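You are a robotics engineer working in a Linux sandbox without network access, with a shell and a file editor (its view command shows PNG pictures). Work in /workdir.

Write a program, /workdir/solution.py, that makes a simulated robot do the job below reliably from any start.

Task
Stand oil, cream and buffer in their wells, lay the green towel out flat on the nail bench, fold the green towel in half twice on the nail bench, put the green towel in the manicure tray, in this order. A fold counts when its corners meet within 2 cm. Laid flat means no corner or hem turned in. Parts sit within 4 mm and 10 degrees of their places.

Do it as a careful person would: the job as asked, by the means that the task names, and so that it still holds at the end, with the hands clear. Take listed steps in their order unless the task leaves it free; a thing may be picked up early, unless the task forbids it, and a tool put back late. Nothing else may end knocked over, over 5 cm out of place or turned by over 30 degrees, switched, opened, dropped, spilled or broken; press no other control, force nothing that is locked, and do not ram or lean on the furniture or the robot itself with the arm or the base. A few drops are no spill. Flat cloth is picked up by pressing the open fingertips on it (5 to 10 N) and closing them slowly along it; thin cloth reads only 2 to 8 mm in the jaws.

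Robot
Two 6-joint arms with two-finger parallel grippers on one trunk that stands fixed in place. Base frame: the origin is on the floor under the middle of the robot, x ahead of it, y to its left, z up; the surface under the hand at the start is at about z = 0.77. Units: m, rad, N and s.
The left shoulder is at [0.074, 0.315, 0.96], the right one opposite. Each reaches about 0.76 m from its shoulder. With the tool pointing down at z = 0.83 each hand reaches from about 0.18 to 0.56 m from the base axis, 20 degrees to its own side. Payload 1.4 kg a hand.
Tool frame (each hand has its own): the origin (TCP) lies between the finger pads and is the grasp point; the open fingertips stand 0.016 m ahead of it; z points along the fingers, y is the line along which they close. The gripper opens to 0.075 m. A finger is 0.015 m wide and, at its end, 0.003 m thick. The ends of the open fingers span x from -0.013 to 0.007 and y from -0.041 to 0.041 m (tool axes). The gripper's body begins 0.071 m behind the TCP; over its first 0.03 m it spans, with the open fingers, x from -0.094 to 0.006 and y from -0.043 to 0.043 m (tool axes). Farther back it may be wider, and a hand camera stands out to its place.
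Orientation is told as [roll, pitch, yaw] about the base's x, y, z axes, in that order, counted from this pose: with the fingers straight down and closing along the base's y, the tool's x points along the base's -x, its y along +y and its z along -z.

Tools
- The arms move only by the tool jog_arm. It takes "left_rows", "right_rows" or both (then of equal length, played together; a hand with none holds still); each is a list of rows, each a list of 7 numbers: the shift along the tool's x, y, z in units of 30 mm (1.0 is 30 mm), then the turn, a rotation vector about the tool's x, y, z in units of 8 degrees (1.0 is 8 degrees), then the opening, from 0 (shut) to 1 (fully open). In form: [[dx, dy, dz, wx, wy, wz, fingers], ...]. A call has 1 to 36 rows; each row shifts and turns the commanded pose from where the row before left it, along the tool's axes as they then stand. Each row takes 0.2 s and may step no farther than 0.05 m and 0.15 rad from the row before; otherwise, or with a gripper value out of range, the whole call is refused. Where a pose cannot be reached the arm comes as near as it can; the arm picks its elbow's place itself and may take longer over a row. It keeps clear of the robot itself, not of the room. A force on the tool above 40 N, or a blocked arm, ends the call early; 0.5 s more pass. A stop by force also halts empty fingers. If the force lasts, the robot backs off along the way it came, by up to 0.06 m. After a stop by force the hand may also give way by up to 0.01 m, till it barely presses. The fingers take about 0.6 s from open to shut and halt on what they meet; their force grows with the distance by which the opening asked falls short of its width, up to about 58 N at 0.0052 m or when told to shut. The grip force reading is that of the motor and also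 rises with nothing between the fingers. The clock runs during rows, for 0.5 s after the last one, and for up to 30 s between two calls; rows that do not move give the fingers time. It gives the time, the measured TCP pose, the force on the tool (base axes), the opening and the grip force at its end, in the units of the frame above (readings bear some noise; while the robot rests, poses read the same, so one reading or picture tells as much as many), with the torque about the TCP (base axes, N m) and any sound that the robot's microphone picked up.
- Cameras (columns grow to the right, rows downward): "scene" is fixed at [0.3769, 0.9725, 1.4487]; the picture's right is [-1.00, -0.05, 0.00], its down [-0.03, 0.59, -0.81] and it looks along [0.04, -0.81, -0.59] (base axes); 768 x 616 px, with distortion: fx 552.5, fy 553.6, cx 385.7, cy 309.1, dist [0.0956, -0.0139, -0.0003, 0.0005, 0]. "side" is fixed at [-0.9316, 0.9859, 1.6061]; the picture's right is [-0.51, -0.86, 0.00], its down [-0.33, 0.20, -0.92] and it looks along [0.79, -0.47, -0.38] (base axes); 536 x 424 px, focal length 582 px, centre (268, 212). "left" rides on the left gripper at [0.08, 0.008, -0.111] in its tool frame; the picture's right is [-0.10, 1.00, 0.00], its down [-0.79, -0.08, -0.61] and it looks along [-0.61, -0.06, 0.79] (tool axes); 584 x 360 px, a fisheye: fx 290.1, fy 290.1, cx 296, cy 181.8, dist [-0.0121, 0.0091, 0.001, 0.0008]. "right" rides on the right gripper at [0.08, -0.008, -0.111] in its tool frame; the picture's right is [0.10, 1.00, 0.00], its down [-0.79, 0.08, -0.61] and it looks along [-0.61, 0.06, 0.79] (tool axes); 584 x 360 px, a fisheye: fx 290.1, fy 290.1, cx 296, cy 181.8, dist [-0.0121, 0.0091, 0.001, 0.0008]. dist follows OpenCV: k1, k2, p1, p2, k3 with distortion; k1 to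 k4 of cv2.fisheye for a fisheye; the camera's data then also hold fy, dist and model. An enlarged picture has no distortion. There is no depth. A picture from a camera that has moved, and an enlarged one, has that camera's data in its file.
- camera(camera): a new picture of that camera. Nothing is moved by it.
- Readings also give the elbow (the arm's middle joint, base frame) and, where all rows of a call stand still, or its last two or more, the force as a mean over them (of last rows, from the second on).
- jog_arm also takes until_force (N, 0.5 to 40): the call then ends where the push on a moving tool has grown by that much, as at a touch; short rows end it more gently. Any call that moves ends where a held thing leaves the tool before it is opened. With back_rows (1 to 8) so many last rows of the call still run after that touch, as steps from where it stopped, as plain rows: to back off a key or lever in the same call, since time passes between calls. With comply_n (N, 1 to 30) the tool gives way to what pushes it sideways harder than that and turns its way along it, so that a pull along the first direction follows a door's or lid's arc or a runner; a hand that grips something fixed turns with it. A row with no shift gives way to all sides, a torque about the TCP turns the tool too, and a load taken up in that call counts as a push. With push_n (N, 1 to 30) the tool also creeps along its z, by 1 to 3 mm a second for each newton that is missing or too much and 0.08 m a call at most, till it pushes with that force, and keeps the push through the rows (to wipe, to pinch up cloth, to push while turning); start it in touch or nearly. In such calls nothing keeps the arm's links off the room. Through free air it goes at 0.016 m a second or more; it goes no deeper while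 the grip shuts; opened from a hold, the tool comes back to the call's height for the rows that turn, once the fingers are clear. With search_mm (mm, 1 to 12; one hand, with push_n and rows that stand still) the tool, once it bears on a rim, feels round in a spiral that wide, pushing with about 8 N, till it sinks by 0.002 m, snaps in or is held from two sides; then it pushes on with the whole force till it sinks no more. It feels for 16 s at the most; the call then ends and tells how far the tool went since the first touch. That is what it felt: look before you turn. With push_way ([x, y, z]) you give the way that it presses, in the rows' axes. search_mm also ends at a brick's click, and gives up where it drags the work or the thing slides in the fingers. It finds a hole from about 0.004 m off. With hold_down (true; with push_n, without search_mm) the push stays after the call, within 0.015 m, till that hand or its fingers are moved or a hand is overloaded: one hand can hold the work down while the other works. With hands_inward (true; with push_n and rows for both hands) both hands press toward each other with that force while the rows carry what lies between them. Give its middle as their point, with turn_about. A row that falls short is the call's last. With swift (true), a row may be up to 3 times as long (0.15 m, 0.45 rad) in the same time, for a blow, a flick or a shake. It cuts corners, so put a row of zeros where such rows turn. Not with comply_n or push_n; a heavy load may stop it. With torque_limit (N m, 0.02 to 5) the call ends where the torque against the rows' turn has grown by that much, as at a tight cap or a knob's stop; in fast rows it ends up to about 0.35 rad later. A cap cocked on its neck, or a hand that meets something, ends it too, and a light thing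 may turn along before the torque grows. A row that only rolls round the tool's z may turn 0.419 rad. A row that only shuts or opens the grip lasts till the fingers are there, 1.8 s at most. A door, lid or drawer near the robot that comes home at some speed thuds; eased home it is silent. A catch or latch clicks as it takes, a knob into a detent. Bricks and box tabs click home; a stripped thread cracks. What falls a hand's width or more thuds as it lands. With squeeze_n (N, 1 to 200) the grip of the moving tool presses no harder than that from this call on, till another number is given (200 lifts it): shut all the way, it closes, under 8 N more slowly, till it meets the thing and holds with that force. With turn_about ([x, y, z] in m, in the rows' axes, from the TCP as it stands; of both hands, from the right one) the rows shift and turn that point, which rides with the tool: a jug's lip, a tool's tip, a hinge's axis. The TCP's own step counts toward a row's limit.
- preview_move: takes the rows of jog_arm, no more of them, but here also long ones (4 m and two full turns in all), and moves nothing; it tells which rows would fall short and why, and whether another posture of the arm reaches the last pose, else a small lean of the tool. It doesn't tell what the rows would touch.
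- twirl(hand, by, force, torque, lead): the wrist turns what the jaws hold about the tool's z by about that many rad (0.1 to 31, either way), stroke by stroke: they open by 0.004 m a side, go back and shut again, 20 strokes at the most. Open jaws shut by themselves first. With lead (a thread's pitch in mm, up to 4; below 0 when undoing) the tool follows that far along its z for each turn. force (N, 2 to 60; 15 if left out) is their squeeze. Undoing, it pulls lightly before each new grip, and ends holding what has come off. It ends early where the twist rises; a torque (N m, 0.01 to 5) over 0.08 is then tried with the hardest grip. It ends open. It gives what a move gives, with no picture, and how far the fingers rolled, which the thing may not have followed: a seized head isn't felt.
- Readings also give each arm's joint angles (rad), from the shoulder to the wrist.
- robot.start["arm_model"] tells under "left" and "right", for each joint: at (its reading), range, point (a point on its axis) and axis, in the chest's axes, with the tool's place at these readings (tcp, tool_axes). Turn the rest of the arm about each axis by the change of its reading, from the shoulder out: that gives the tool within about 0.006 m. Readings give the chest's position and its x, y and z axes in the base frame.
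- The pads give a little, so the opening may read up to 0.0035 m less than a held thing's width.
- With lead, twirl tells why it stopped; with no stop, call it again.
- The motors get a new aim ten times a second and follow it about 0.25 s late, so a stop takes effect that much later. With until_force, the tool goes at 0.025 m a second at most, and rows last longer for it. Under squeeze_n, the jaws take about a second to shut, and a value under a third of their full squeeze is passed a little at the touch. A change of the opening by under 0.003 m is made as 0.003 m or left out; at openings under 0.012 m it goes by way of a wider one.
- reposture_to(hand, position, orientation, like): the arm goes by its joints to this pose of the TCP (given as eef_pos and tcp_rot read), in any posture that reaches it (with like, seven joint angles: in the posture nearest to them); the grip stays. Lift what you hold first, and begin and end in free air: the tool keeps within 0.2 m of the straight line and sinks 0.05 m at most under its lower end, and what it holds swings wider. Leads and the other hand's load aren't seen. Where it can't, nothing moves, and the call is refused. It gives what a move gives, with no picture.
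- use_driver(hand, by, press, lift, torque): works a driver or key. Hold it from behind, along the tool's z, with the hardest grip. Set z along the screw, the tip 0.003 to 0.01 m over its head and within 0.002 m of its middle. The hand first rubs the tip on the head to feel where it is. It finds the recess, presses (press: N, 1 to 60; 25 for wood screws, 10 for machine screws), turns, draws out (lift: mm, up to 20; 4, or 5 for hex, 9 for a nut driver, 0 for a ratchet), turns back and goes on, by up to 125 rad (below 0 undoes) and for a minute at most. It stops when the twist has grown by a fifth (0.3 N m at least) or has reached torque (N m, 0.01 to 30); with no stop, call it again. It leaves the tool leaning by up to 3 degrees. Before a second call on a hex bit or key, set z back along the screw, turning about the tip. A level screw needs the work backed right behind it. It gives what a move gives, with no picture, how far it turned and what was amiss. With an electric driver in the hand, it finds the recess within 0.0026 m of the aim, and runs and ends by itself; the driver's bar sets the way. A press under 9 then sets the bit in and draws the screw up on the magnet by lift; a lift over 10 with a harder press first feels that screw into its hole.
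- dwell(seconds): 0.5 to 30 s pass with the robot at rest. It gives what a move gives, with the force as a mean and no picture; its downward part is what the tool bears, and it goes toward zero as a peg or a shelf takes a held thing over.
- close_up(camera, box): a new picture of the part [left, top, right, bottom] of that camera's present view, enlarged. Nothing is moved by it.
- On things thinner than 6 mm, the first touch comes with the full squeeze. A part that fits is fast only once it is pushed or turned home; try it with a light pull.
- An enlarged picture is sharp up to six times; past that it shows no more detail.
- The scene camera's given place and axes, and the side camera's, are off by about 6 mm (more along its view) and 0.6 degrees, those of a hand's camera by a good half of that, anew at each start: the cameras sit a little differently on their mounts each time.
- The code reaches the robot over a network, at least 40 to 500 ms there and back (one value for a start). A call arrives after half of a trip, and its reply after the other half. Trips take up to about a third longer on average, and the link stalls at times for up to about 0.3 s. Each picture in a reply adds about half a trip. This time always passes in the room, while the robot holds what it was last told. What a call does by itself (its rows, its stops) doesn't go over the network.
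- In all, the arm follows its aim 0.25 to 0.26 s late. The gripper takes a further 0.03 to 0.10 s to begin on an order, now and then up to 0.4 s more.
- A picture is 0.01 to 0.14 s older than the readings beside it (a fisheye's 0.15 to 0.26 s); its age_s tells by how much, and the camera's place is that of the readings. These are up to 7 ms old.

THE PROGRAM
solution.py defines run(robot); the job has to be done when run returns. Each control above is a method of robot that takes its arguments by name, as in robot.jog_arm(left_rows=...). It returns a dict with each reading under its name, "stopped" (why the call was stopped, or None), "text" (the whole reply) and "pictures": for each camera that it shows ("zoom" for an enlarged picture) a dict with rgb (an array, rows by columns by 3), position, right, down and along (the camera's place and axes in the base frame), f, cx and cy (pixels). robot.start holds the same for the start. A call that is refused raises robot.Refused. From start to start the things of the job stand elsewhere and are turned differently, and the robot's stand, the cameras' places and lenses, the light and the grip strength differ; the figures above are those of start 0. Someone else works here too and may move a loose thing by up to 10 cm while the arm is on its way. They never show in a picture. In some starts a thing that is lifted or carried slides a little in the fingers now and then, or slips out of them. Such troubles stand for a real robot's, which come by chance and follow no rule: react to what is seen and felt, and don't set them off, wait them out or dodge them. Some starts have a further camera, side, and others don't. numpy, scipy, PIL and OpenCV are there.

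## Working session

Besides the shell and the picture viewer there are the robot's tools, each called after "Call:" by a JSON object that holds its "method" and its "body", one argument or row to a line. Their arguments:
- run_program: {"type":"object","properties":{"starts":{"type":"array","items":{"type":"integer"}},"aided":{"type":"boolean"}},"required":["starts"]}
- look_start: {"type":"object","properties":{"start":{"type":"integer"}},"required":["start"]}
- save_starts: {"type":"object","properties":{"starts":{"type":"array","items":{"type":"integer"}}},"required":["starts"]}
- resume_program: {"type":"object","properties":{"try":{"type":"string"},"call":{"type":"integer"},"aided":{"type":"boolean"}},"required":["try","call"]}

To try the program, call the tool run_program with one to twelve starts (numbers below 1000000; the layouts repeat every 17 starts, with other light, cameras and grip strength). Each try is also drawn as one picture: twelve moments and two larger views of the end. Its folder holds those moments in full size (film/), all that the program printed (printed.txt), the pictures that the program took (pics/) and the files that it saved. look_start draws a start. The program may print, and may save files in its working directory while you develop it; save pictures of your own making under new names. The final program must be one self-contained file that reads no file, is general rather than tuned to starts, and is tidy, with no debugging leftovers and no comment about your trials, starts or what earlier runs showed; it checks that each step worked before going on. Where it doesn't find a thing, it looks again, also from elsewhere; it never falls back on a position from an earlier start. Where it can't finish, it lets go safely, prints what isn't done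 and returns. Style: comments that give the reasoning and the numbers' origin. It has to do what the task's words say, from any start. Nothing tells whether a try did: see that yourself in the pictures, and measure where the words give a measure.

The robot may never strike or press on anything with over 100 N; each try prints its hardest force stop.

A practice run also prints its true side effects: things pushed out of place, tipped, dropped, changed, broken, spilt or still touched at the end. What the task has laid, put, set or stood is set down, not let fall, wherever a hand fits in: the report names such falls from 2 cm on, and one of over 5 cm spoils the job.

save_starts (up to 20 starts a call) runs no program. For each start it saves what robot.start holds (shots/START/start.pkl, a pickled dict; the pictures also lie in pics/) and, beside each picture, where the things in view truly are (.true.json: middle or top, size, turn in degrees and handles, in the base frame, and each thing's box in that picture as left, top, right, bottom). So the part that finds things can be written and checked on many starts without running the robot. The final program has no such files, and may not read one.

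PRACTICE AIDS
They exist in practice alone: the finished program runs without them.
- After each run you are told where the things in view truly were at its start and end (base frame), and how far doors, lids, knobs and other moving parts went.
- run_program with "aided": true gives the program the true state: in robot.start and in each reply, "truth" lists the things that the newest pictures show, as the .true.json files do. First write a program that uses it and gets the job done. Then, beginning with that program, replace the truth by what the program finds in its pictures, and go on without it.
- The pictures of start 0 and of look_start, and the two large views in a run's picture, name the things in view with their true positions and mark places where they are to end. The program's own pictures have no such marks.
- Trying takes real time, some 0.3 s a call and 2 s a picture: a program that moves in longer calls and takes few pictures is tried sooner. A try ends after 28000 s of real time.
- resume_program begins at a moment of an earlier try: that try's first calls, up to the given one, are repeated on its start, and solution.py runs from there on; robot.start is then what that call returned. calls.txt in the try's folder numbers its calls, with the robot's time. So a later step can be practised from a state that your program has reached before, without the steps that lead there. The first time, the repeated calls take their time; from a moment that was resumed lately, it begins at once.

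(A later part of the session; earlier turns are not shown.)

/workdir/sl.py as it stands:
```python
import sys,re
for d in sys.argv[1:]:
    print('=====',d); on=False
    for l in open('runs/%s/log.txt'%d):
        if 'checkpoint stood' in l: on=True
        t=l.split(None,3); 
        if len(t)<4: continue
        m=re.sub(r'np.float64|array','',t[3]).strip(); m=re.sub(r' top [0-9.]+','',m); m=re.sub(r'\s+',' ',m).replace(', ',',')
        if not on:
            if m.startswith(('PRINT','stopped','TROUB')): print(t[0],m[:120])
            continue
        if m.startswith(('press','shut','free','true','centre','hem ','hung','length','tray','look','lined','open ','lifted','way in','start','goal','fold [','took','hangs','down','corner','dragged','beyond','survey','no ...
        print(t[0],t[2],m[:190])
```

Call:
{"method": "run_program", "body": {
  "starts": [85,87,88,89,90,92,93,94,95,97,99,101],
  "aided": true
}}

```text
start 85: the program ran to its end; ended at 116 s after 64 calls; force stops 0; side effects: none; picture: runs/042_start85/film.png
truly, at the start (base frame, m): manicure tray middle [0.47, 0.443, 0.781], turned 4.0 degrees; cuticle oil middle [0.549, 0.388, 0.817], turned 14.0 degrees; hand cream middle [0.403, 0.394, 0.799], turned -11.0 degrees; nail buffer middle [0.48, 0.368, 0.821], turned 16.0 degrees; green towel middle [0.426, -0.219, 0.792], its own corners [[0.457, -0.149, 0.773], [0.317, -0.203, 0.773], [0.344, -0.318, 0.773], [0.535, -0.262, 0.842]], 26% lying open; nail bench top [0.522, 0.065, 0.77], turned -90.0 degrees; manicure tray top [0.472, 0.413, 0.776], turned 4.0 degrees; dust extractor switch middle [0.531, -0.44, 0.799], turned to -18.0 degrees (shut -18.0, open 18.0); dust extractor drawer middle [0.611, -0.305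, 0.789], slid to -0.0 (shut 0.0, open 0.16); dust filter middle [0.622, -0.305, 0.798], turned -90.0 degrees; worn gel swatch middle [0.642, -0.305, 0.847], turned -90.0 degrees; dust extractor middle [0.642, -0.335, 0.807], turned -90.0 degrees; pink t-shirt middle [0.459, -0.559, 0.803], its own corners (two of the hem, then the upper outer ends) [[0.45, -0.479, 0.771], [0.461, -0.55, 0.771], [0.359, -0.607, 0.771], [0.531, -0.503, 0.771]], the middle of its top edge [0.435, -0.644, 0.775], 20% lying open; nail drill switch middle [0.654, -0.615, 0.87], slid to -0.0 (shut 0.0, open 0.012); nail drill middle [0.67, -0.615, 0.878], turned -90.0 degrees; nail drill dock middle [0.662, -0.615, 0.802], turned -90.0 degrees
truly, at the end (base frame, m): manicure tray middle [0.461, 0.468, 0.781], turned 0.0 degrees; cuticle oil middle [0.401, 0.478, 0.791], turned 33.0 degrees; hand cream middle [0.391, 0.423, 0.799], turned -15.0 degrees; nail buffer middle [0.466, 0.393, 0.821], turned 12.0 degrees; green towel middle [0.426, -0.219, 0.792], its own corners [[0.457, -0.149, 0.773], [0.317, -0.203, 0.773], [0.344, -0.318, 0.773], [0.535, -0.262, 0.842]], 26% lying open; nail bench top [0.522, 0.065, 0.77], turned -90.0 degrees; manicure tray top [0.461, 0.438, 0.776], turned 0.0 degrees; pink t-shirt middle [0.459, -0.559, 0.803], its own corners (two of the hem, then the upper outer ends) [[0.45, -0.479, 0.771], [0.461, -0.55, 0.771], [0.359, -0.607, 0.771], [0.531, -0.503, 0.771]], the middle of its top edge [0.435, -0.644, 0.775], 20% lying open; blank swatch middle [0.402, -0.785, 0.777], turned -90.0 degrees; dust extractor switch middle [0.531, -0.44, 0.799], turned to -18.0 degrees (shut -18.0, open 18.0)
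truly, parts that move: dust extractor switch turns from -18 (shut) to 18 (open) degrees: -18 at the start, -18 to -18 on the way, -18 at the end; dust extractor drawer slides from 0 (shut) to 160 (open) mm: -0 at the start, -0 to -0 on the way, -0 at the end; nail drill switch slides from 0 (shut) to 12 (open) mm: -0 at the start, -0 to -0 on the way, -0 at the end; make-up mirror switch turns from -18 (shut) to 18 (open) degrees: -18 at the start, -18 to -18 on the way, -18 at the end; wax heater dial turns from 0 (shut) to 180 (open) degrees: 0 at the start, 0 to 0 on the way, 0 at the end; nail cupboard left door turns from 0 (shut) to 100 (open) degrees: 0 at the start, 0 to 0 on the way, 0 at the end
Stopped: the oil is nowhere to be seen standing
Not done: oil, cream and buffer stood in their wells; the towel laid out flat; the towel folded twice; the towel put in the tray

start 87: the program ran to its end; ended at 186 s after 64 calls; force stops 0; side effects: none; picture: runs/042_start87/film.png
truly, at the start (base frame, m): manicure tray middle [0.467, 0.395, 0.781], turned -90.0 degrees; cuticle oil middle [0.407, 0.32, 0.817], turned -80.0 degrees; hand cream middle [0.422, 0.465, 0.799], turned -105.0 degrees; nail buffer middle [0.392, 0.39, 0.821], turned -78.0 degrees; green towel middle [0.424, -0.235, 0.8], its own corners [[0.449, -0.172, 0.773], [0.315, -0.236, 0.773], [0.334, -0.213, 0.816], [0.54, -0.27, 0.845]], 21% lying open; nail bench top [0.522, 0.065, 0.77], turned -90.0 degrees; manicure tray top [0.437, 0.395, 0.776], turned -90.0 degrees
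truly, at the end (base frame, m): manicure tray middle [0.467, 0.395, 0.781], turned -90.0 degrees; cuticle oil middle [0.407, 0.32, 0.817], turned -80.0 degrees; hand cream middle [0.422, 0.465, 0.799], turned -105.0 degrees; nail buffer middle [0.392, 0.39, 0.821], turned -78.0 degrees; green towel middle [0.424, -0.235, 0.8], its own corners [[0.449, -0.172, 0.773], [0.315, -0.236, 0.773], [0.334, -0.213, 0.816], [0.54, -0.27, 0.845]], 21% lying open; nail bench top [0.522, 0.065, 0.77], turned -90.0 degrees; manicure tray top [0.437, 0.395, 0.776], turned -90.0 degrees; pink t-shirt middle [0.458, -0.559, 0.803], its own corners (two of the hem, then the upper outer ends) [[0.45, -0.479, 0.771], [0.46, -0.551, 0.771], [0.359, -0.607, 0.771], [0.531, -0.503, 0.771]], the middle of its top edge [0.434, -0.644, 0.775], 20% lying open; blank swatch middle [0.402, -0.785, 0.777], turned -90.0 degrees; dust extractor switch middle [0.531, -0.44, 0.799], turned to -18.0 degrees (shut -18.0, open 18.0)
truly, parts that move: dust extractor switch turns from -18 (shut) to 18 (open) degrees: -18 at the start, -18 to -18 on the way, -18 at the end; make-up mirror switch turns from -18 (shut) to 18 (open) degrees: -18 at the start, -18 to -18 on the way, -18 at the end
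Stopped: the cameras cannot be calibrated on the tray
Not done: oil, cream and buffer stood in their wells; the towel laid out flat; the towel folded twice; the towel put in the tray

start 88: the program ran to its end; ended at 162 s after 72 calls; force stops 0; side effects: none; picture: runs/042_start88/film.png
truly, at the start (base frame, m): manicure tray middle [0.519, 0.248, 0.781], turned -91.0 degrees; cuticle oil middle [0.458, 0.173, 0.817], turned -81.0 degrees; hand cream middle [0.475, 0.318, 0.799], turned -106.0 degrees; nail buffer middle [0.444, 0.243, 0.821], turned -79.0 degrees; green towel middle [0.453, -0.438, 0.797], its own corners [[0.483, -0.374, 0.773], [0.343, -0.424, 0.772], [0.362, -0.398, 0.814], [0.585, -0.522, 0.789]], 23% lying open; nail bench top [0.572, -0.085, 0.77], turned -90.0 degrees; manicure tray top [0.489, 0.248, 0.776], turned -91.0 degrees; wax pot middle [0.482, 0.69, 0.804], turned -90.0 degrees
truly, at the end (base frame, m): manicure tray middle [0.52, 0.248, 0.781], turned -91.0 degrees; cuticle oil middle [0.627, 0.331, 0.817], turned -161.0 degrees; hand cream middle [0.572, 0.291, 0.807], turned -65.0 degrees; nail buffer middle [0.444, 0.244, 0.821], turned -79.0 degrees; green towel middle [0.453, -0.438, 0.797], its own corners [[0.483, -0.374, 0.773], [0.343, -0.424, 0.772], [0.362, -0.398, 0.814], [0.585, -0.522, 0.789]], 23% lying open; nail bench top [0.572, -0.085, 0.77], turned -90.0 degrees; manicure tray top [0.49, 0.248, 0.776], turned -91.0 degrees; wax pot middle [0.482, 0.69, 0.804], turned -90.0 degrees; pink t-shirt middle [0.508, -0.709, 0.803], its own corners (two of the hem, then the upper outer ends) [[0.5, -0.629, 0.771], [0.51, -0.701, 0.771], [0.409, -0.757, 0.771], [0.581, -0.653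, 0.771]], the middle of its top edge [0.484, -0.794, 0.775], 20% lying open; dust extractor switch middle [0.581, -0.59, 0.799], turned to -18.0 degrees (shut -18.0, open 18.0)
truly, parts that move: dust extractor switch turns from -18 (shut) to 18 (open) degrees: -18 at the start, -18 to -18 on the way, -18 at the end; make-up mirror switch turns from -18 (shut) to 18 (open) degrees: -18 at the start, -18 to -18 on the way, -18 at the end; nail cupboard right door turns from 0 (shut) to 100 (open) degrees: 0 at the start, 0 to 0 on the way, 0 at the end; wax heater dial turns from 0 (shut) to 180 (open) degrees: 0 at the start, 0 to 0 on the way, 0 at the end; nail cupboard left door turns from 0 (shut) to 100 (open) degrees: 0 at the start, 0 to 0 on the way, 0 at the end
Stopped: the cream is nowhere to be seen standing
Not done: oil, cream and buffer stood in their wells; the towel laid out flat; the towel folded twice; the towel put in the tray

start 89: the program ran to its end; ended at 943 s after 431 calls; force stops 1, the hardest at 40 N; side effects: none; picture: runs/042_start89/film.png
truly, at the start (base frame, m): manicure tray middle [0.468, 0.244, 0.781], turned -87.0 degrees; cuticle oil middle [0.411, 0.166, 0.817], turned -77.0 degrees; hand cream middle [0.419, 0.312, 0.799], turned -102.0 degrees; nail buffer middle [0.393, 0.236, 0.821], turned -75.0 degrees; green towel middle [0.393, -0.366, 0.794], its own corners [[0.399, -0.297, 0.773], [0.266, -0.38, 0.754], [0.297, -0.379, 0.824], [0.542, -0.332, 0.798]], 25% lying open; nail bench top [0.522, -0.085, 0.77], turned -90.0 degrees; manicure tray top [0.438, 0.243, 0.776], turned -87.0 degrees; wax pot middle [0.432, 0.69, 0.804], turned -90.0 degrees; make-up mirror middle [0.682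, 0.355, 0.995], turned -90.0 degrees
truly, at the end (base frame, m): manicure tray middle [0.468, 0.244, 0.781], turned -87.0 degrees; cuticle oil middle [0.568, 0.333, 0.817], turned -173.0 degrees; hand cream middle [0.574, 0.248, 0.799], turned -22.0 degrees; nail buffer middle [0.576, 0.164, 0.821], turned -92.0 degrees; green towel middle [0.423, 0.243, 0.789], its own corners [[0.489, 0.152, 0.801], [0.466, 0.148, 0.779], [0.496, 0.148, 0.779], [0.492, 0.134, 0.793]], 28% lying open; nail bench top [0.522, -0.085, 0.77], turned -90.0 degrees; manicure tray top [0.438, 0.242, 0.776], turned -87.0 degrees; wax pot middle [0.432, 0.69, 0.804], turned -90.0 degrees; pink t-shirt middle [0.458, -0.709, 0.803], its own corners (two of the hem, then the upper outer ends) [[0.45, -0.629, 0.771], [0.46, -0.701, 0.771], [0.359, -0.757, 0.771], [0.531, -0.653, 0.771]], the middle of its top edge [0.434, -0.794, 0.775], 20% lying open; dust extractor switch middle [0.531, -0.59, 0.799], turned to -18.0 degrees (shut -18.0, open 18.0)
truly, parts that move: dust extractor switch turns from -18 (shut) to 18 (open) degrees: -18 at the start, -18 to -18 on the way, -18 at the end; make-up mirror switch turns from -18 (shut) to 18 (open) degrees: -18 at the start, -18 to -18 on the way, -18 at the end; nail cupboard left door turns from 0 (shut) to 100 (open) degrees: 0 at the start, 0 to 0 on the way, 0 at the end; dust extractor drawer slides from 0 (shut) to 160 (open) mm: -0 at the start, -0 to -0 on the way, -0 at the end; nail drill switch slides from 0 (shut) to 12 (open) mm: -0 at the start, -0 to -0 on the way, -0 at the end; nail cupboard right door turns from 0 (shut) to 100 (open) degrees: 0 at the start, 0 to 0 on the way, 0 at the end
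The job is done.

start 90: the program ran to its end; ended at 874 s after 492 calls; force stops 0; side effects: none; picture: runs/042_start90/film.png
truly, at the start (base frame, m): manicure tray middle [0.467, 0.345, 0.781], turned -90.0 degrees; cuticle oil middle [0.407, 0.27, 0.817], turned -80.0 degrees; hand cream middle [0.422, 0.415, 0.799], turned -105.0 degrees; nail buffer middle [0.392, 0.34, 0.821], turned -78.0 degrees; green towel middle [0.399, -0.334, 0.796], its own corners [[0.44, -0.279, 0.773], [0.287, -0.323, 0.771], [0.327, -0.295, 0.828], [0.535, -0.409, 0.801]], 22% lying open; nail bench top [0.522, 0.015, 0.77], turned -90.0 degrees; manicure tray top [0.437, 0.345, 0.776], turned -90.0 degrees; wax pot middle [0.432, 0.79, 0.804], turned -90.0 degrees; make-up mirror middle [0.682, 0.455, 0.995], turned -90.0 degrees
truly, at the end (base frame, m): manicure tray middle [0.467, 0.345, 0.781], turned -90.0 degrees; cuticle oil middle [0.573, 0.429, 0.817], turned -109.0 degrees; hand cream middle [0.573, 0.344, 0.799], turned -25.0 degrees; nail buffer middle [0.573, 0.259, 0.821], turned -92.0 degrees; green towel middle [0.432, 0.347, 0.789], its own corners [[0.509, 0.259, 0.782], [0.495, 0.234, 0.797], [0.489, 0.254, 0.801], [0.496, 0.259, 0.779]], 28% lying open; nail bench top [0.522, 0.015, 0.77], turned -90.0 degrees; manicure tray top [0.437, 0.345, 0.776], turned -90.0 degrees; pink t-shirt middle [0.459, -0.609, 0.803], its own corners (two of the hem, then the upper outer ends) [[0.45, -0.529, 0.771], [0.46, -0.601, 0.771], [0.359, -0.657, 0.771], [0.531, -0.553, 0.771]], the middle of its top edge [0.434, -0.694, 0.775], 20% lying open; dust extractor switch middle [0.531, -0.49, 0.799], turned to -18.0 degrees (shut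 -18.0, open 18.0); wax pot middle [0.432, 0.79, 0.804], turned -90.0 degrees; blank swatch middle [0.402, -0.835, 0.777], turned -90.0 degrees
truly, parts that move: dust extractor switch turns from -18 (shut) to 18 (open) degrees: -18 at the start, -18 to -18 on the way, -18 at the end; make-up mirror switch turns from -18 (shut) to 18 (open) degrees: -18 at the start, -18 to -18 on the way, -18 at the end; nail cupboard right door turns from 0 (shut) to 100 (open) degrees: 0 at the start, 0 to 0 on the way, 0 at the end; wax heater dial turns from 0 (shut) to 180 (open) degrees: 0 at the start, 0 to 0 on the way, 0 at the end; nail cupboard left door turns from 0 (shut) to 100 (open) degrees: 0 at the start, 0 to 0 on the way, 0 at the end; dust extractor drawer slides from 0 (shut) to 160 (open) mm: -0 at the start, -0 to -0 on the way, -0 at the end; nail drill switch slides from 0 (shut) to 12 (open) mm: -0 at the start, -0 to -0 on the way, -0 at the end
Not done: the towel folded twice

start 92: the program ran to its end; ended at 814 s after 543 calls; force stops 0; side effects: none; picture: runs/042_start92/film.png
truly, at the start (base frame, m): manicure tray middle [0.462, 0.329, 0.781], turned -92.0 degrees; cuticle oil middle [0.4, 0.256, 0.817], turned -82.0 degrees; hand cream middle [0.419, 0.4, 0.799], turned -107.0 degrees; nail buffer middle [0.387, 0.326, 0.821], turned -80.0 degrees; green towel middle [0.423, -0.261, 0.799], its own corners [[0.449, -0.194, 0.773], [0.315, -0.265, 0.773], [0.326, -0.246, 0.809], [0.536, -0.311, 0.837]], 21% lying open; nail bench top [0.522, 0.015, 0.77], turned -90.0 degrees; manicure tray top [0.432, 0.33, 0.776], turned -92.0 degrees; wax pot middle [0.432, 0.79, 0.804], turned -90.0 degrees; make-up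 mirror middle [0.682, 0.455, 0.995], turned -90.0 degrees
truly, at the end (base frame, m): manicure tray middle [0.462, 0.329, 0.781], turned -92.0 degrees; cuticle oil middle [0.57, 0.411, 0.817], turned -102.0 degrees; hand cream middle [0.568, 0.326, 0.799], turned -15.0 degrees; nail buffer middle [0.565, 0.24, 0.821], turned -90.0 degrees; green towel middle [0.425, 0.334, 0.788], its own corners [[0.491, 0.238, 0.802], [0.488, 0.242, 0.779], [0.493, 0.239, 0.785], [0.487, 0.224, 0.793]], 26% lying open; nail bench top [0.522, 0.015, 0.77], turned -90.0 degrees; manicure tray top [0.432, 0.33, 0.776], turned -92.0 degrees; pink t-shirt middle [0.458, -0.609, 0.803], its own corners (two of the hem, then the upper outer ends) [[0.45, -0.529, 0.771], [0.46, -0.601, 0.771], [0.359, -0.657, 0.771], [0.531, -0.553, 0.771]], the middle of its top edge [0.434, -0.694, 0.775], 20% lying open; dust extractor switch middle [0.531, -0.49, 0.799], turned to -18.0 degrees (shut -18.0, open 18.0); wax pot middle [0.432, 0.79, 0.804], turned -90.0 degrees; blank swatch middle [0.402, -0.835, 0.777], turned -90.0 degrees
truly, parts that move: dust extractor switch turns from -18 (shut) to 18 (open) degrees: -18 at the start, -18 to -18 on the way, -18 at the end; make-up mirror switch turns from -18 (shut) to 18 (open) degrees: -18 at the start, -18 to -18 on the way, -18 at the end; nail cupboard right door turns from 0 (shut) to 100 (open) degrees: 0 at the start, 0 to 0 on the way, 0 at the end; nail cupboard left door turns from 0 (shut) to 100 (open) degrees: 0 at the start, 0 to 0 on the way, 0 at the end; dust extractor drawer slides from 0 (shut) to 160 (open) mm: -0 at the start, -0 to -0 on the way, -0 at the end; nail drill switch slides from 0 (shut) to 12 (open) mm: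 -0 at the start, -0 to -0 on the way, -0 at the end
The job is done.

start 93: the program ran to its end; ended at 512 s after 282 calls; force stops 0; side effects: none; picture: runs/042_start93/film.png
truly, at the start (base frame, m): manicure tray middle [0.462, 0.344, 0.781], turned 88.0 degrees; cuticle oil middle [0.524, 0.417, 0.817], turned 98.0 degrees; hand cream middle [0.505, 0.272, 0.799], turned 73.0 degrees; nail buffer middle [0.537, 0.346, 0.821], turned 100.0 degrees; green towel middle [0.422, -0.375, 0.795], its own corners [[0.463, -0.313, 0.773], [0.317, -0.35, 0.773], [0.337, -0.325, 0.809], [0.53, -0.469, 0.796]], 23% lying open; nail bench top [0.522, -0.035, 0.77], turned -90.0 degrees; manicure tray top [0.492, 0.343, 0.776], turned 88.0 degrees; wax pot middle [0.432, 0.74, 0.804], turned -90.0 degrees; make-up mirror middle [0.682, 0.405, 0.995], turned -90.0 degrees
truly, at the end (base frame, m): manicure tray middle [0.462, 0.344, 0.781], turned 88.0 degrees; cuticle oil middle [0.355, 0.262, 0.817], turned 138.0 degrees; hand cream middle [0.357, 0.347, 0.799], turned 63.0 degrees; nail buffer middle [0.36, 0.432, 0.821], turned 90.0 degrees; green towel middle [0.49, 0.347, 0.788], its own corners [[0.558, 0.238, 0.792], [0.553, 0.247, 0.785], [0.549, 0.255, 0.779], [0.556, 0.253, 0.797]], 26% lying open; nail bench top [0.522, -0.035, 0.77], turned -90.0 degrees; manicure tray top [0.492, 0.343, 0.776], turned 88.0 degrees; pink t-shirt middle [0.459, -0.659, 0.803], its own corners (two of the hem, then the upper outer ends) [[0.45, -0.579, 0.771], [0.46, -0.651, 0.771], [0.359, -0.707, 0.771], [0.531, -0.603, 0.771]], the middle of its top edge [0.434, -0.744, 0.775], 20% lying open; wax pot middle [0.432, 0.74, 0.804],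 turned -90.0 degrees; dust extractor switch middle [0.531, -0.54, 0.799], turned to -18.0 degrees (shut -18.0, open 18.0)
truly, parts that move: dust extractor switch turns from -18 (shut) to 18 (open) degrees: -18 at the start, -18 to -18 on the way, -18 at the end; make-up mirror switch turns from -18 (shut) to 18 (open) degrees: -18 at the start, -18 to -18 on the way, -18 at the end; wax heater dial turns from 0 (shut) to 180 (open) degrees: 0 at the start, 0 to 0 on the way, 0 at the end; nail cupboard right door turns from 0 (shut) to 100 (open) degrees: 0 at the start, 0 to 0 on the way, 0 at the end; nail cupboard left door turns from 0 (shut) to 100 (open) degrees: 0 at the start, 0 to 0 on the way, 0 at the end; dust extractor drawer slides from 0 (shut) to 160 (open) mm: -0 at the start, -0 to -0 on the way, -0 at the end; nail drill switch slides from 0 (shut) to 12 (open) mm: -0 at the start, -0 to -0 on the way, -0 at the end
The job is done.

start 94: the program ran to its end; ended at 915 s after 506 calls; force stops 0; side effects: none; picture: runs/042_start94/film.png
truly, at the start (base frame, m): manicure tray middle [0.517, 0.245, 0.781], turned -90.0 degrees; cuticle oil middle [0.457, 0.17, 0.817], turned -80.0 degrees; hand cream middle [0.472, 0.315, 0.799], turned -105.0 degrees; nail buffer middle [0.442, 0.24, 0.821], turned -78.0 degrees; green towel middle [0.451, -0.383, 0.796], its own corners [[0.455, -0.312, 0.773], [0.345, -0.411, 0.773], [0.358, -0.387, 0.821], [0.584, -0.391, 0.818]], 22% lying open; nail bench top [0.572, -0.085, 0.77], turned -90.0 degrees; manicure tray top [0.487, 0.245, 0.776], turned -90.0 degrees; wax pot middle [0.482, 0.69, 0.804], turned -90.0 degrees
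truly, at the end (base frame, m): manicure tray middle [0.518, 0.245, 0.781], turned -90.0 degrees; cuticle oil middle [0.623, 0.331, 0.817], turned -158.0 degrees; hand cream middle [0.624, 0.245, 0.799], turned -24.0 degrees; nail buffer middle [0.623, 0.159, 0.821], turned -90.0 degrees; green towel middle [0.551, -0.129, 0.775], its own corners [[0.448, -0.347, 0.773], [0.415, 0.069, 0.783], [0.617, 0.086, 0.779], [0.602, -0.329, 0.779]], 80% lying open; nail bench top [0.572, -0.085, 0.77], turned -90.0 degrees; manicure tray top [0.488, 0.245, 0.776], turned -90.0 degrees; wax pot middle [0.482, 0.69, 0.804], turned -90.0 degrees; pink t-shirt middle [0.508, -0.709, 0.803], its own corners (two of the hem, then the upper outer ends) [[0.5, -0.629, 0.771], [0.51, -0.701, 0.771], [0.409, -0.757, 0.771], [0.581, -0.653, 0.771]], the middle of its top edge [0.484, -0.794, 0.775], 20% lying open
truly, parts that move: dust extractor switch turns from -18 (shut) to 18 (open) degrees: -18 at the start, -18 to -18 on the way, -18 at the end; make-up mirror switch turns from -18 (shut) to 18 (open) degrees: -18 at the start, -18 to -18 on the way, -18 at the end; nail cupboard right door turns from 0 (shut) to 100 (open) degrees: 0 at the start, 0 to 0 on the way, 0 at the end; wax heater dial turns from 0 (shut) to 180 (open) degrees: 0 at the start, 0 to 0 on the way, 0 at the end; nail cupboard left door turns from 0 (shut) to 100 (open) degrees: 0 at the start, 0 to 0 on the way, 0 at the end; dust extractor drawer slides from 0 (shut) to 160 (open) mm: -0 at the start, -0 to -0 on the way, -0 at the end; nail drill switch slides from 0 (shut) to 12 (open) mm: -0 at the start, -0 to -0 on the way, -0 at the end
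Stopped: the towel does not come to lie flat
Not done: the towel laid out flat; the towel folded twice; the towel put in the tray

start 95: the program ran to its end; ended at 929 s after 673 calls; force stops 1, the hardest at 40 N; side effects: none; picture: runs/042_start95/film.png
truly, at the start (base frame, m): manicure tray middle [0.561, 0.281, 0.781], turned -89.0 degrees; cuticle oil middle [0.503, 0.205, 0.817], turned -79.0 degrees; hand cream middle [0.515, 0.35, 0.799], turned -104.0 degrees; nail buffer middle [0.486, 0.274, 0.821], turned -77.0 degrees; green towel middle [0.509, -0.331, 0.798], its own corners [[0.555, -0.277, 0.773], [0.404, -0.32, 0.773], [0.422, -0.305, 0.813], [0.614, -0.393, 0.825]], 20% lying open; nail bench top [0.622, -0.035, 0.77], turned -90.0 degrees; manicure tray top [0.531, 0.281, 0.776], turned -89.0 degrees
truly, at the end (base frame, m): manicure tray middle [0.561, 0.281, 0.781], turned -89.0 degrees; cuticle oil middle [0.665, 0.369, 0.817], turned -104.0 degrees; hand cream middle [0.668, 0.284, 0.799], turned -23.0 degrees; nail buffer middle [0.669, 0.198, 0.821], turned -87.0 degrees; green towel middle [0.589, -0.078, 0.773], its own corners [[0.714, 0.134, 0.773], [0.721, -0.284, 0.773], [0.457, -0.283, 0.776], [0.438, 0.12, 0.773]], 97% lying open; nail bench top [0.622, -0.035, 0.77], turned -90.0 degrees; manicure tray top [0.531, 0.281, 0.776], turned -89.0 degrees; pink t-shirt middle [0.559, -0.659, 0.803], its own corners (two of the hem, then the upper outer ends) [[0.55, -0.579, 0.771], [0.561, -0.65, 0.771], [0.459, -0.707, 0.771], [0.631, -0.603, 0.771]], the middle of its top edge [0.535, -0.744, 0.775], 20% lying open
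truly, parts that move: make-up mirror switch turns from -18 (shut) to 18 (open) degrees: -18 at the start, -18 to -18 on the way, -18 at the end; nail cupboard right door turns from 0 (shut) to 100 (open) degrees: 0 at the start, 0 to 0 on the way, 0 at the end; wax heater dial turns from 0 (shut) to 180 (open) degrees: 0 at the start, 0 to 0 on the way, 0 at the end; nail cupboard left door turns from 0 (shut) to 100 (open) degrees: 0 at the start, 0 to 0 on the way, 0 at the end; dust extractor drawer slides from 0 (shut) to 160 (open) mm: -0 at the start, -0 to -0 on the way, -0 at the end; dust extractor switch turns from -18 (shut) to 18 (open) degrees: -18 at the start, -18 to -18 on the way, -18 at the end; nail drill switch slides from 0 (shut) to 12 (open) mm: -0 at the start, -0 to -0 on the way, -0 at the end
Stopped: the folds do not come out right
Not done: the towel laid out flat; the towel folded twice; the towel put in the tray

start 97: the program ran to its end; ended at 566 s after 334 calls; force stops 0; side effects: none; picture: runs/042_start97/film.png
truly, at the start (base frame, m): manicure tray middle [0.517, 0.395, 0.781], turned -90.0 degrees; cuticle oil middle [0.457, 0.32, 0.817], turned -80.0 degrees; hand cream middle [0.472, 0.465, 0.799], turned -105.0 degrees; nail buffer middle [0.442, 0.39, 0.821], turned -78.0 degrees; green towel middle [0.471, -0.302, 0.796], its own corners [[0.513, -0.245, 0.773], [0.363, -0.262, 0.773], [0.385, -0.25, 0.81], [0.585, -0.409, 0.791]], 24% lying open; nail bench top [0.572, 0.065, 0.77], turned -90.0 degrees; manicure tray top [0.487, 0.395, 0.776], turned -90.0 degrees
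truly, at the end (base frame, m): manicure tray middle [0.517, 0.395, 0.781], turned -90.0 degrees; cuticle oil middle [0.623, 0.48, 0.817], turned -109.0 degrees; hand cream middle [0.623, 0.395, 0.799], turned -25.0 degrees; nail buffer middle [0.622, 0.309, 0.821], turned -90.0 degrees; green towel middle [0.488, 0.392, 0.789], its own corners [[0.556, 0.286, 0.79], [0.554, 0.297, 0.783], [0.541, 0.298, 0.779], [0.557, 0.302, 0.803]], 26% lying open; nail bench top [0.572, 0.065, 0.77], turned -90.0 degrees; manicure tray top [0.487, 0.395, 0.776], turned -90.0 degrees; pink t-shirt middle [0.509, -0.559, 0.803], its own corners (two of the hem, then the upper outer ends) [[0.5, -0.479, 0.771], [0.51, -0.551, 0.771], [0.409, -0.607, 0.771], [0.581, -0.503, 0.771]], the middle of its top edge [0.484, -0.644, 0.775], 20% lying open; blank swatch middle [0.452, -0.785, 0.777], turned -90.0 degrees; dust extractor switch middle [0.581, -0.44, 0.799], turned to -18.0 degrees (shut -18.0, open 18.0)
truly, parts that move: dust extractor switch turns from -18 (shut) to 18 (open) degrees: -18 at the start, -18 to -18 on the way, -18 at the end; make-up mirror switch turns from -18 (shut) to 18 (open) degrees: -18 at the start, -18 to -18 on the way, -18 at the end; nail cupboard right door turns from 0 (shut) to 100 (open) degrees: 0 at the start, 0 to 0 on the way, 0 at the end; wax heater dial turns from 0 (shut) to 180 (open) degrees: 0 at the start, 0 to 0 on the way, 0 at the end; nail cupboard left door turns from 0 (shut) to 100 (open) degrees: 0 at the start, 0 to 0 on the way, 0 at the end; dust extractor drawer slides from 0 (shut) to 160 (open) mm: -0 at the start, -0 to -0 on the way, -0 at the end; nail drill switch slides from 0 (shut) to 12 (open) mm: -0 at the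 start, -0 to -0 on the way, -0 at the end
The job is done.

start 99: the program ran to its end; ended at 902 s after 424 calls; force stops 1, the hardest at 40 N; side effects: none; picture: runs/042_start99/film.png
truly, at the start (base frame, m): manicure tray middle [0.464, 0.388, 0.781], turned 96.0 degrees; cuticle oil middle [0.517, 0.468, 0.817], turned 106.0 degrees; hand cream middle [0.516, 0.323, 0.799], turned 81.0 degrees; nail buffer middle [0.538, 0.4, 0.821], turned 108.0 degrees; green towel middle [0.391, -0.325, 0.796], its own corners [[0.415, -0.256, 0.773], [0.266, -0.316, 0.759], [0.298, -0.307, 0.824], [0.535, -0.36, 0.804]], 25% lying open; nail bench top [0.522, -0.035, 0.77], turned -90.0 degrees; manicure tray top [0.494, 0.391, 0.776], turned 96.0 degrees; wax pot middle [0.432, 0.74, 0.804], turned -90.0 degrees
truly, at the end (base frame, m): manicure tray middle [0.464, 0.388, 0.781], turned 96.0 degrees; cuticle oil middle [0.369, 0.293, 0.817], turned 155.0 degrees; hand cream middle [0.36, 0.378, 0.799], turned 42.0 degrees; nail buffer middle [0.352, 0.462, 0.821], turned 92.0 degrees; green towel middle [0.494, 0.392, 0.789], its own corners [[0.57, 0.285, 0.789], [0.568, 0.306, 0.782], [0.558, 0.311, 0.779], [0.565, 0.295, 0.797]], 27% lying open; nail bench top [0.522, -0.035, 0.77], turned -90.0 degrees; manicure tray top [0.494, 0.391, 0.776], turned 96.0 degrees; pink t-shirt middle [0.459, -0.659, 0.803], its own corners (two of the hem, then the upper outer ends) [[0.45, -0.579, 0.771], [0.46, -0.651, 0.771], [0.359, -0.707, 0.771], [0.531, -0.603, 0.771]], the middle of its top edge [0.434, -0.744, 0.775], 20% lying open; dust extractor switch middle [0.531, -0.54, 0.799], turned to -18.0 degrees (shut -18.0, open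 18.0); wax pot middle [0.432, 0.74, 0.804], turned -90.0 degrees
truly, parts that move: dust extractor switch turns from -18 (shut) to 18 (open) degrees: -18 at the start, -18 to -18 on the way, -18 at the end; make-up mirror switch turns from -18 (shut) to 18 (open) degrees: -18 at the start, -18 to -18 on the way, -18 at the end; wax heater dial turns from 0 (shut) to 180 (open) degrees: 0 at the start, 0 to 0 on the way, 0 at the end; nail cupboard left door turns from 0 (shut) to 100 (open) degrees: 0 at the start, 0 to 0 on the way, 0 at the end; nail cupboard right door turns from 0 (shut) to 100 (open) degrees: 0 at the start, 0 to 0 on the way, 0 at the end; dust extractor drawer slides from 0 (shut) to 160 (open) mm: -0 at the start, -0 to -0 on the way, -0 at the end; nail drill switch slides from 0 (shut) to 12 (open) mm: -0 at the start, -0 to -0 on the way, -0 at the end
The job is done.

start 101: the program ran to its end; ended at 973 s after 536 calls; force stops 0; side effects: none; picture: runs/042_start101/film.png
truly, at the start (base frame, m): manicure tray middle [0.52, 0.241, 0.781], turned -91.0 degrees; cuticle oil middle [0.459, 0.166, 0.817], turned -81.0 degrees; hand cream middle [0.476, 0.311, 0.799], turned -106.0 degrees; nail buffer middle [0.445, 0.237, 0.821], turned -79.0 degrees; green towel middle [0.47, -0.382, 0.796], its own corners [[0.507, -0.321, 0.773], [0.363, -0.365, 0.773], [0.38, -0.34, 0.808], [0.569, -0.448, 0.834]], 21% lying open; nail bench top [0.572, -0.085, 0.77], turned -90.0 degrees; manicure tray top [0.49, 0.241, 0.776], turned -91.0 degrees; wax pot middle [0.482, 0.69, 0.804], turned -90.0 degrees
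truly, at the end (base frame, m): manicure tray middle [0.519, 0.241, 0.781], turned -91.0 degrees; cuticle oil middle [0.627, 0.323, 0.817], turned -161.0 degrees; hand cream middle [0.626, 0.239, 0.799], turned -26.0 degrees; nail buffer middle [0.623, 0.153, 0.821], turned -92.0 degrees; green towel middle [0.494, -0.367, 0.785], its own corners [[0.413, -0.424, 0.775], [0.426, -0.367, 0.773], [0.56, -0.218, 0.773], [0.549, -0.241, 0.773]], 32% lying open; nail bench top [0.572, -0.085, 0.77], turned -90.0 degrees; manicure tray top [0.489, 0.241, 0.776], turned -91.0 degrees; wax pot middle [0.482, 0.69, 0.804], turned -90.0 degrees; pink t-shirt middle [0.509, -0.709, 0.803], its own corners (two of the hem, then the upper outer ends) [[0.5, -0.629, 0.771], [0.51, -0.701, 0.771], [0.409, -0.757, 0.771], [0.581, -0.653, 0.771]], the middle of its top edge [0.484, -0.794, 0.775], 20% lying open; dust extractor switch middle [0.581, -0.59, 0.799], turned to -18.0 degrees (shut -18.0, open 18.0)
truly, parts that move: dust extractor switch turns from -18 (shut) to 18 (open) degrees: -18 at the start, -18 to -18 on the way, -18 at the end; make-up mirror switch turns from -18 (shut) to 18 (open) degrees: -18 at the start, -18 to -18 on the way, -18 at the end; wax heater dial turns from 0 (shut) to 180 (open) degrees: 0 at the start, 0 to 0 on the way, 0 at the end; nail cupboard left door turns from 0 (shut) to 100 (open) degrees: 0 at the start, 0 to 0 on the way, 0 at the end; dust extractor drawer slides from 0 (shut) to 160 (open) mm: -0 at the start, -0 to -0 on the way, -0 at the end; nail drill switch slides from 0 (shut) to 12 (open) mm: -0 at the start, -0 to -0 on the way, -0 at the end; nail cupboard right door turns from 0 (shut) to 100 (open) degrees: 0 at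 the start, 0 to 0 on the way, 0 at the end
Stopped: the towel does not come to lie flat
Not done: the towel laid out flat; the towel folded twice; the towel put in the tray
```

```bash
cd /workdir; ls; wc -l src/*; python3 sl.py 042_start95 | tail -60
```

```text
__pycache__
an1.py
an2.py
an3.py
an4.py
an5.py
an6.py
an7.py
an8.py
big.py
build.sh
cache
clean.py
cyc.py
fake.py
fit1.pkl
iv.py
lg.py
pics
runs
rv.py
sh2.py
shots
showsn.py
sl.py
solution.py
src
start0
strip.py
sv.py
t_e.py
t_feat.py
t_g1.py
t_items.py
t_loc.py
t_oil.py
t_over.py
t_p.py
t_plan.py
t_reach.py
t_reach2.py
t_reach3.py
t_reach4.py
t_s2.py
t_set.py
t_set2.py
t_set3.py
t_shape.py
t_sight.py
t_swap.py
t_tray.py
t_ts.py
t_w.py
tools.py
tv.py
undef.py
v
zv.py
    77 src/a_head.py
   225 src/b_arm.py
   186 src/c_rig.py
   115 src/d_view.py
   170 src/e_tray.py
   116 src/f_cal.py
    37 src/g_bench.py
   341 src/g_items.py
   172 src/h_cloth.py
   278 src/i_pinch.py
   229 src/j_spread.py
   293 src/k_fold.py
    44 src/m_main.py
    20 src/x_arm.py
   143 src/x_dev.py
    39 src/x_exp.py
    76 src/x_f1.py
    65 src/x_f2.py
    80 src/x_f3.py
    73 src/x_f4.py
    39 src/x_f5.py
    19 src/x_fr.py
    11 src/x_g0.py
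   115 src/x_g1.py
    10 src/x_g2.py
    52 src/x_lib.py
     0 src/x_none.py
    12 src/x_p1.py
    38 src/x_pv.py
     6 src/x_run.py
    77 src/x_vis.py
  3158 total
834.8 #558 PRINT Trying again,as a place is out of the right arm's reach
839.5 #564 flat? [397.6 254.9 407.4 264.8] [ 5.2 13.8 23.7 12.1] area 1.001
839.5 #564 PRINT Trying again,as a place is out of the right arm's reach
844.1 #570 flat? [399.4 249.7 413.3 270.2] [ 2.2 15.6 33. 10.4] area 1.009
844.1 #570 PRINT Trying again,as a place is out of the right arm's reach
844.1 #570 PRINT Trying again,as the towel cannot be taken up
848.8 #576 inspect [[715,132,3],[724,-286,3],[460,-287,6],[439,116,3]] open 0.97
848.8 #576 flat? [400.8 246.3 408.3 265.1] [ 6.1 10.4 29.6 12. ] area 0.996
848.8 #576 checkpoint flat6
848.8 #576 PRINT Trying again,as a place is out of the right arm's reach
853.4 #582 flat? [398.6 251.6 412.7 272. ] [ 2.5 16.1 31.1 10.1] area 1.009
853.4 #582 PRINT Trying again,as a place is out of the right arm's reach
857.9 #588 flat? [401.3 250.7 409.6 268.9] [ 3.8 11. 31.4 10.3] area 1.000
857.9 #588 PRINT Trying again,as a place is out of the right arm's reach
857.9 #588 PRINT Trying again,as the towel cannot be taken up
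862.5 #594 inspect [[715,132,3],[724,-286,3],[460,-287,6],[439,116,3]] open 0.97
862.5 #594 flat? [403.6 250. 407.9 268.7] [ 4.8 10.1 29.5 11.6] area 1.003
862.5 #594 checkpoint flat7
862.5 #594 PRINT Trying again,as a place is out of the right arm's reach
867.3 #600 flat? [402.6 251.2 410. 270.3] [ 2.5 11.5 27. 9.2] area 1.002
867.3 #600 PRINT Trying again,as a place is out of the right arm's reach
872.0 #606 flat? [399.8 250.6 408.1 271.7] [ 4.6 10.1 28.8 10.8] area 1.002
872.0 #606 PRINT Trying again,as a place is out of the right arm's reach
872.0 #606 PRINT Trying again,as the towel cannot be taken up
876.8 #612 inspect [[715,132,3],[724,-286,3],[460,-287,6],[439,116,3]] open 0.97
876.8 #612 flat? [396.2 250.8 413.3 271.6] [ 3.4 15.1 32.2 10.8] area 1.006
876.8 #612 checkpoint flat8
876.8 #612 PRINT Trying again,as a place is out of the right arm's reach
881.4 #618 flat? [398.5 250.5 409.1 273.2] [ 5. 11.7 31.5 10.5] area 1.006
881.4 #618 PRINT Trying again,as a place is out of the right arm's reach
886.0 #624 flat? [397.1 249.8 413.6 268.8] [ 2.4 15.3 30.7 11.4] area 1.004
886.0 #624 PRINT Trying again,as a place is out of the right arm's reach
886.0 #624 PRINT Trying again,as the towel cannot be taken up
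890.7 #630 inspect [[715,132,3],[724,-286,3],[460,-287,6],[439,116,3]] open 0.97
890.7 #630 flat? [396.3 253.9 409.7 269.5] [ 3.3 13.2 28.3 12. ] area 1.002
890.7 #630 checkpoint flat9
890.7 #630 PRINT Trying again,as a place is out of the right arm's reach
895.4 #636 flat? [399.5 243.8 414. 267.9] [ 5.7 11.7 29.9 12.3] area 1.004
895.4 #636 PRINT Trying again,as the towel no longer lies flat
900.0 #642 inspect [[715,132,3],[724,-286,3],[460,-287,6],[439,116,3]] open 0.97
900.0 #642 flat? [402.4 249. 413.3 271.5] [ 4.9 10.3 31.5 11.9] area 1.008
900.0 #642 checkpoint flat10
900.0 #642 PRINT Trying again,as a place is out of the right arm's reach
904.6 #648 flat? [403.5 250.6 409.4 262.9] [ 4.2 10.8 26.2 15.8] area 0.999
904.6 #648 PRINT Trying again,as a place is out of the right arm's reach
909.1 #654 flat? [404.7 249.1 414.4 264.6] [ 6.3 9.8 33.1 13.9] area 1.007
909.1 #654 PRINT Trying again,as a place is out of the right arm's reach
909.1 #654 PRINT Trying again,as the towel cannot be taken up
913.7 #660 inspect [[715,132,3],[724,-286,3],[460,-287,6],[439,116,3]] open 0.97
913.7 #660 flat? [404.9 246.9 410.8 268.9] [ 4. 9.9 30.6 10.1] area 1.003
913.7 #660 checkpoint flat11
913.7 #660 PRINT Trying again,as a place is out of the right arm's reach
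918.3 #666 flat? [400.9 247.4 410.9 271. ] [ 4.3 10.2 30. 11.4] area 1.003
918.3 #666 PRINT Trying again,as a place is out of the right arm's reach
922.9 #672 flat? [399.3 252.9 407.3 270.7] [ 5.4 10.8 27.6 10.6] area 1.005
922.9 #672 PRINT Trying again,as a place is out of the right arm's reach
922.9 #672 PRINT Trying again,as the towel cannot be taken up
922.9 #672 PRINT Stopped: the folds do not come out right
929.0 #673 PRINT Not done: the towel laid out flat; the towel folded twice; the towel put in the tray
929.0 #673 end
```

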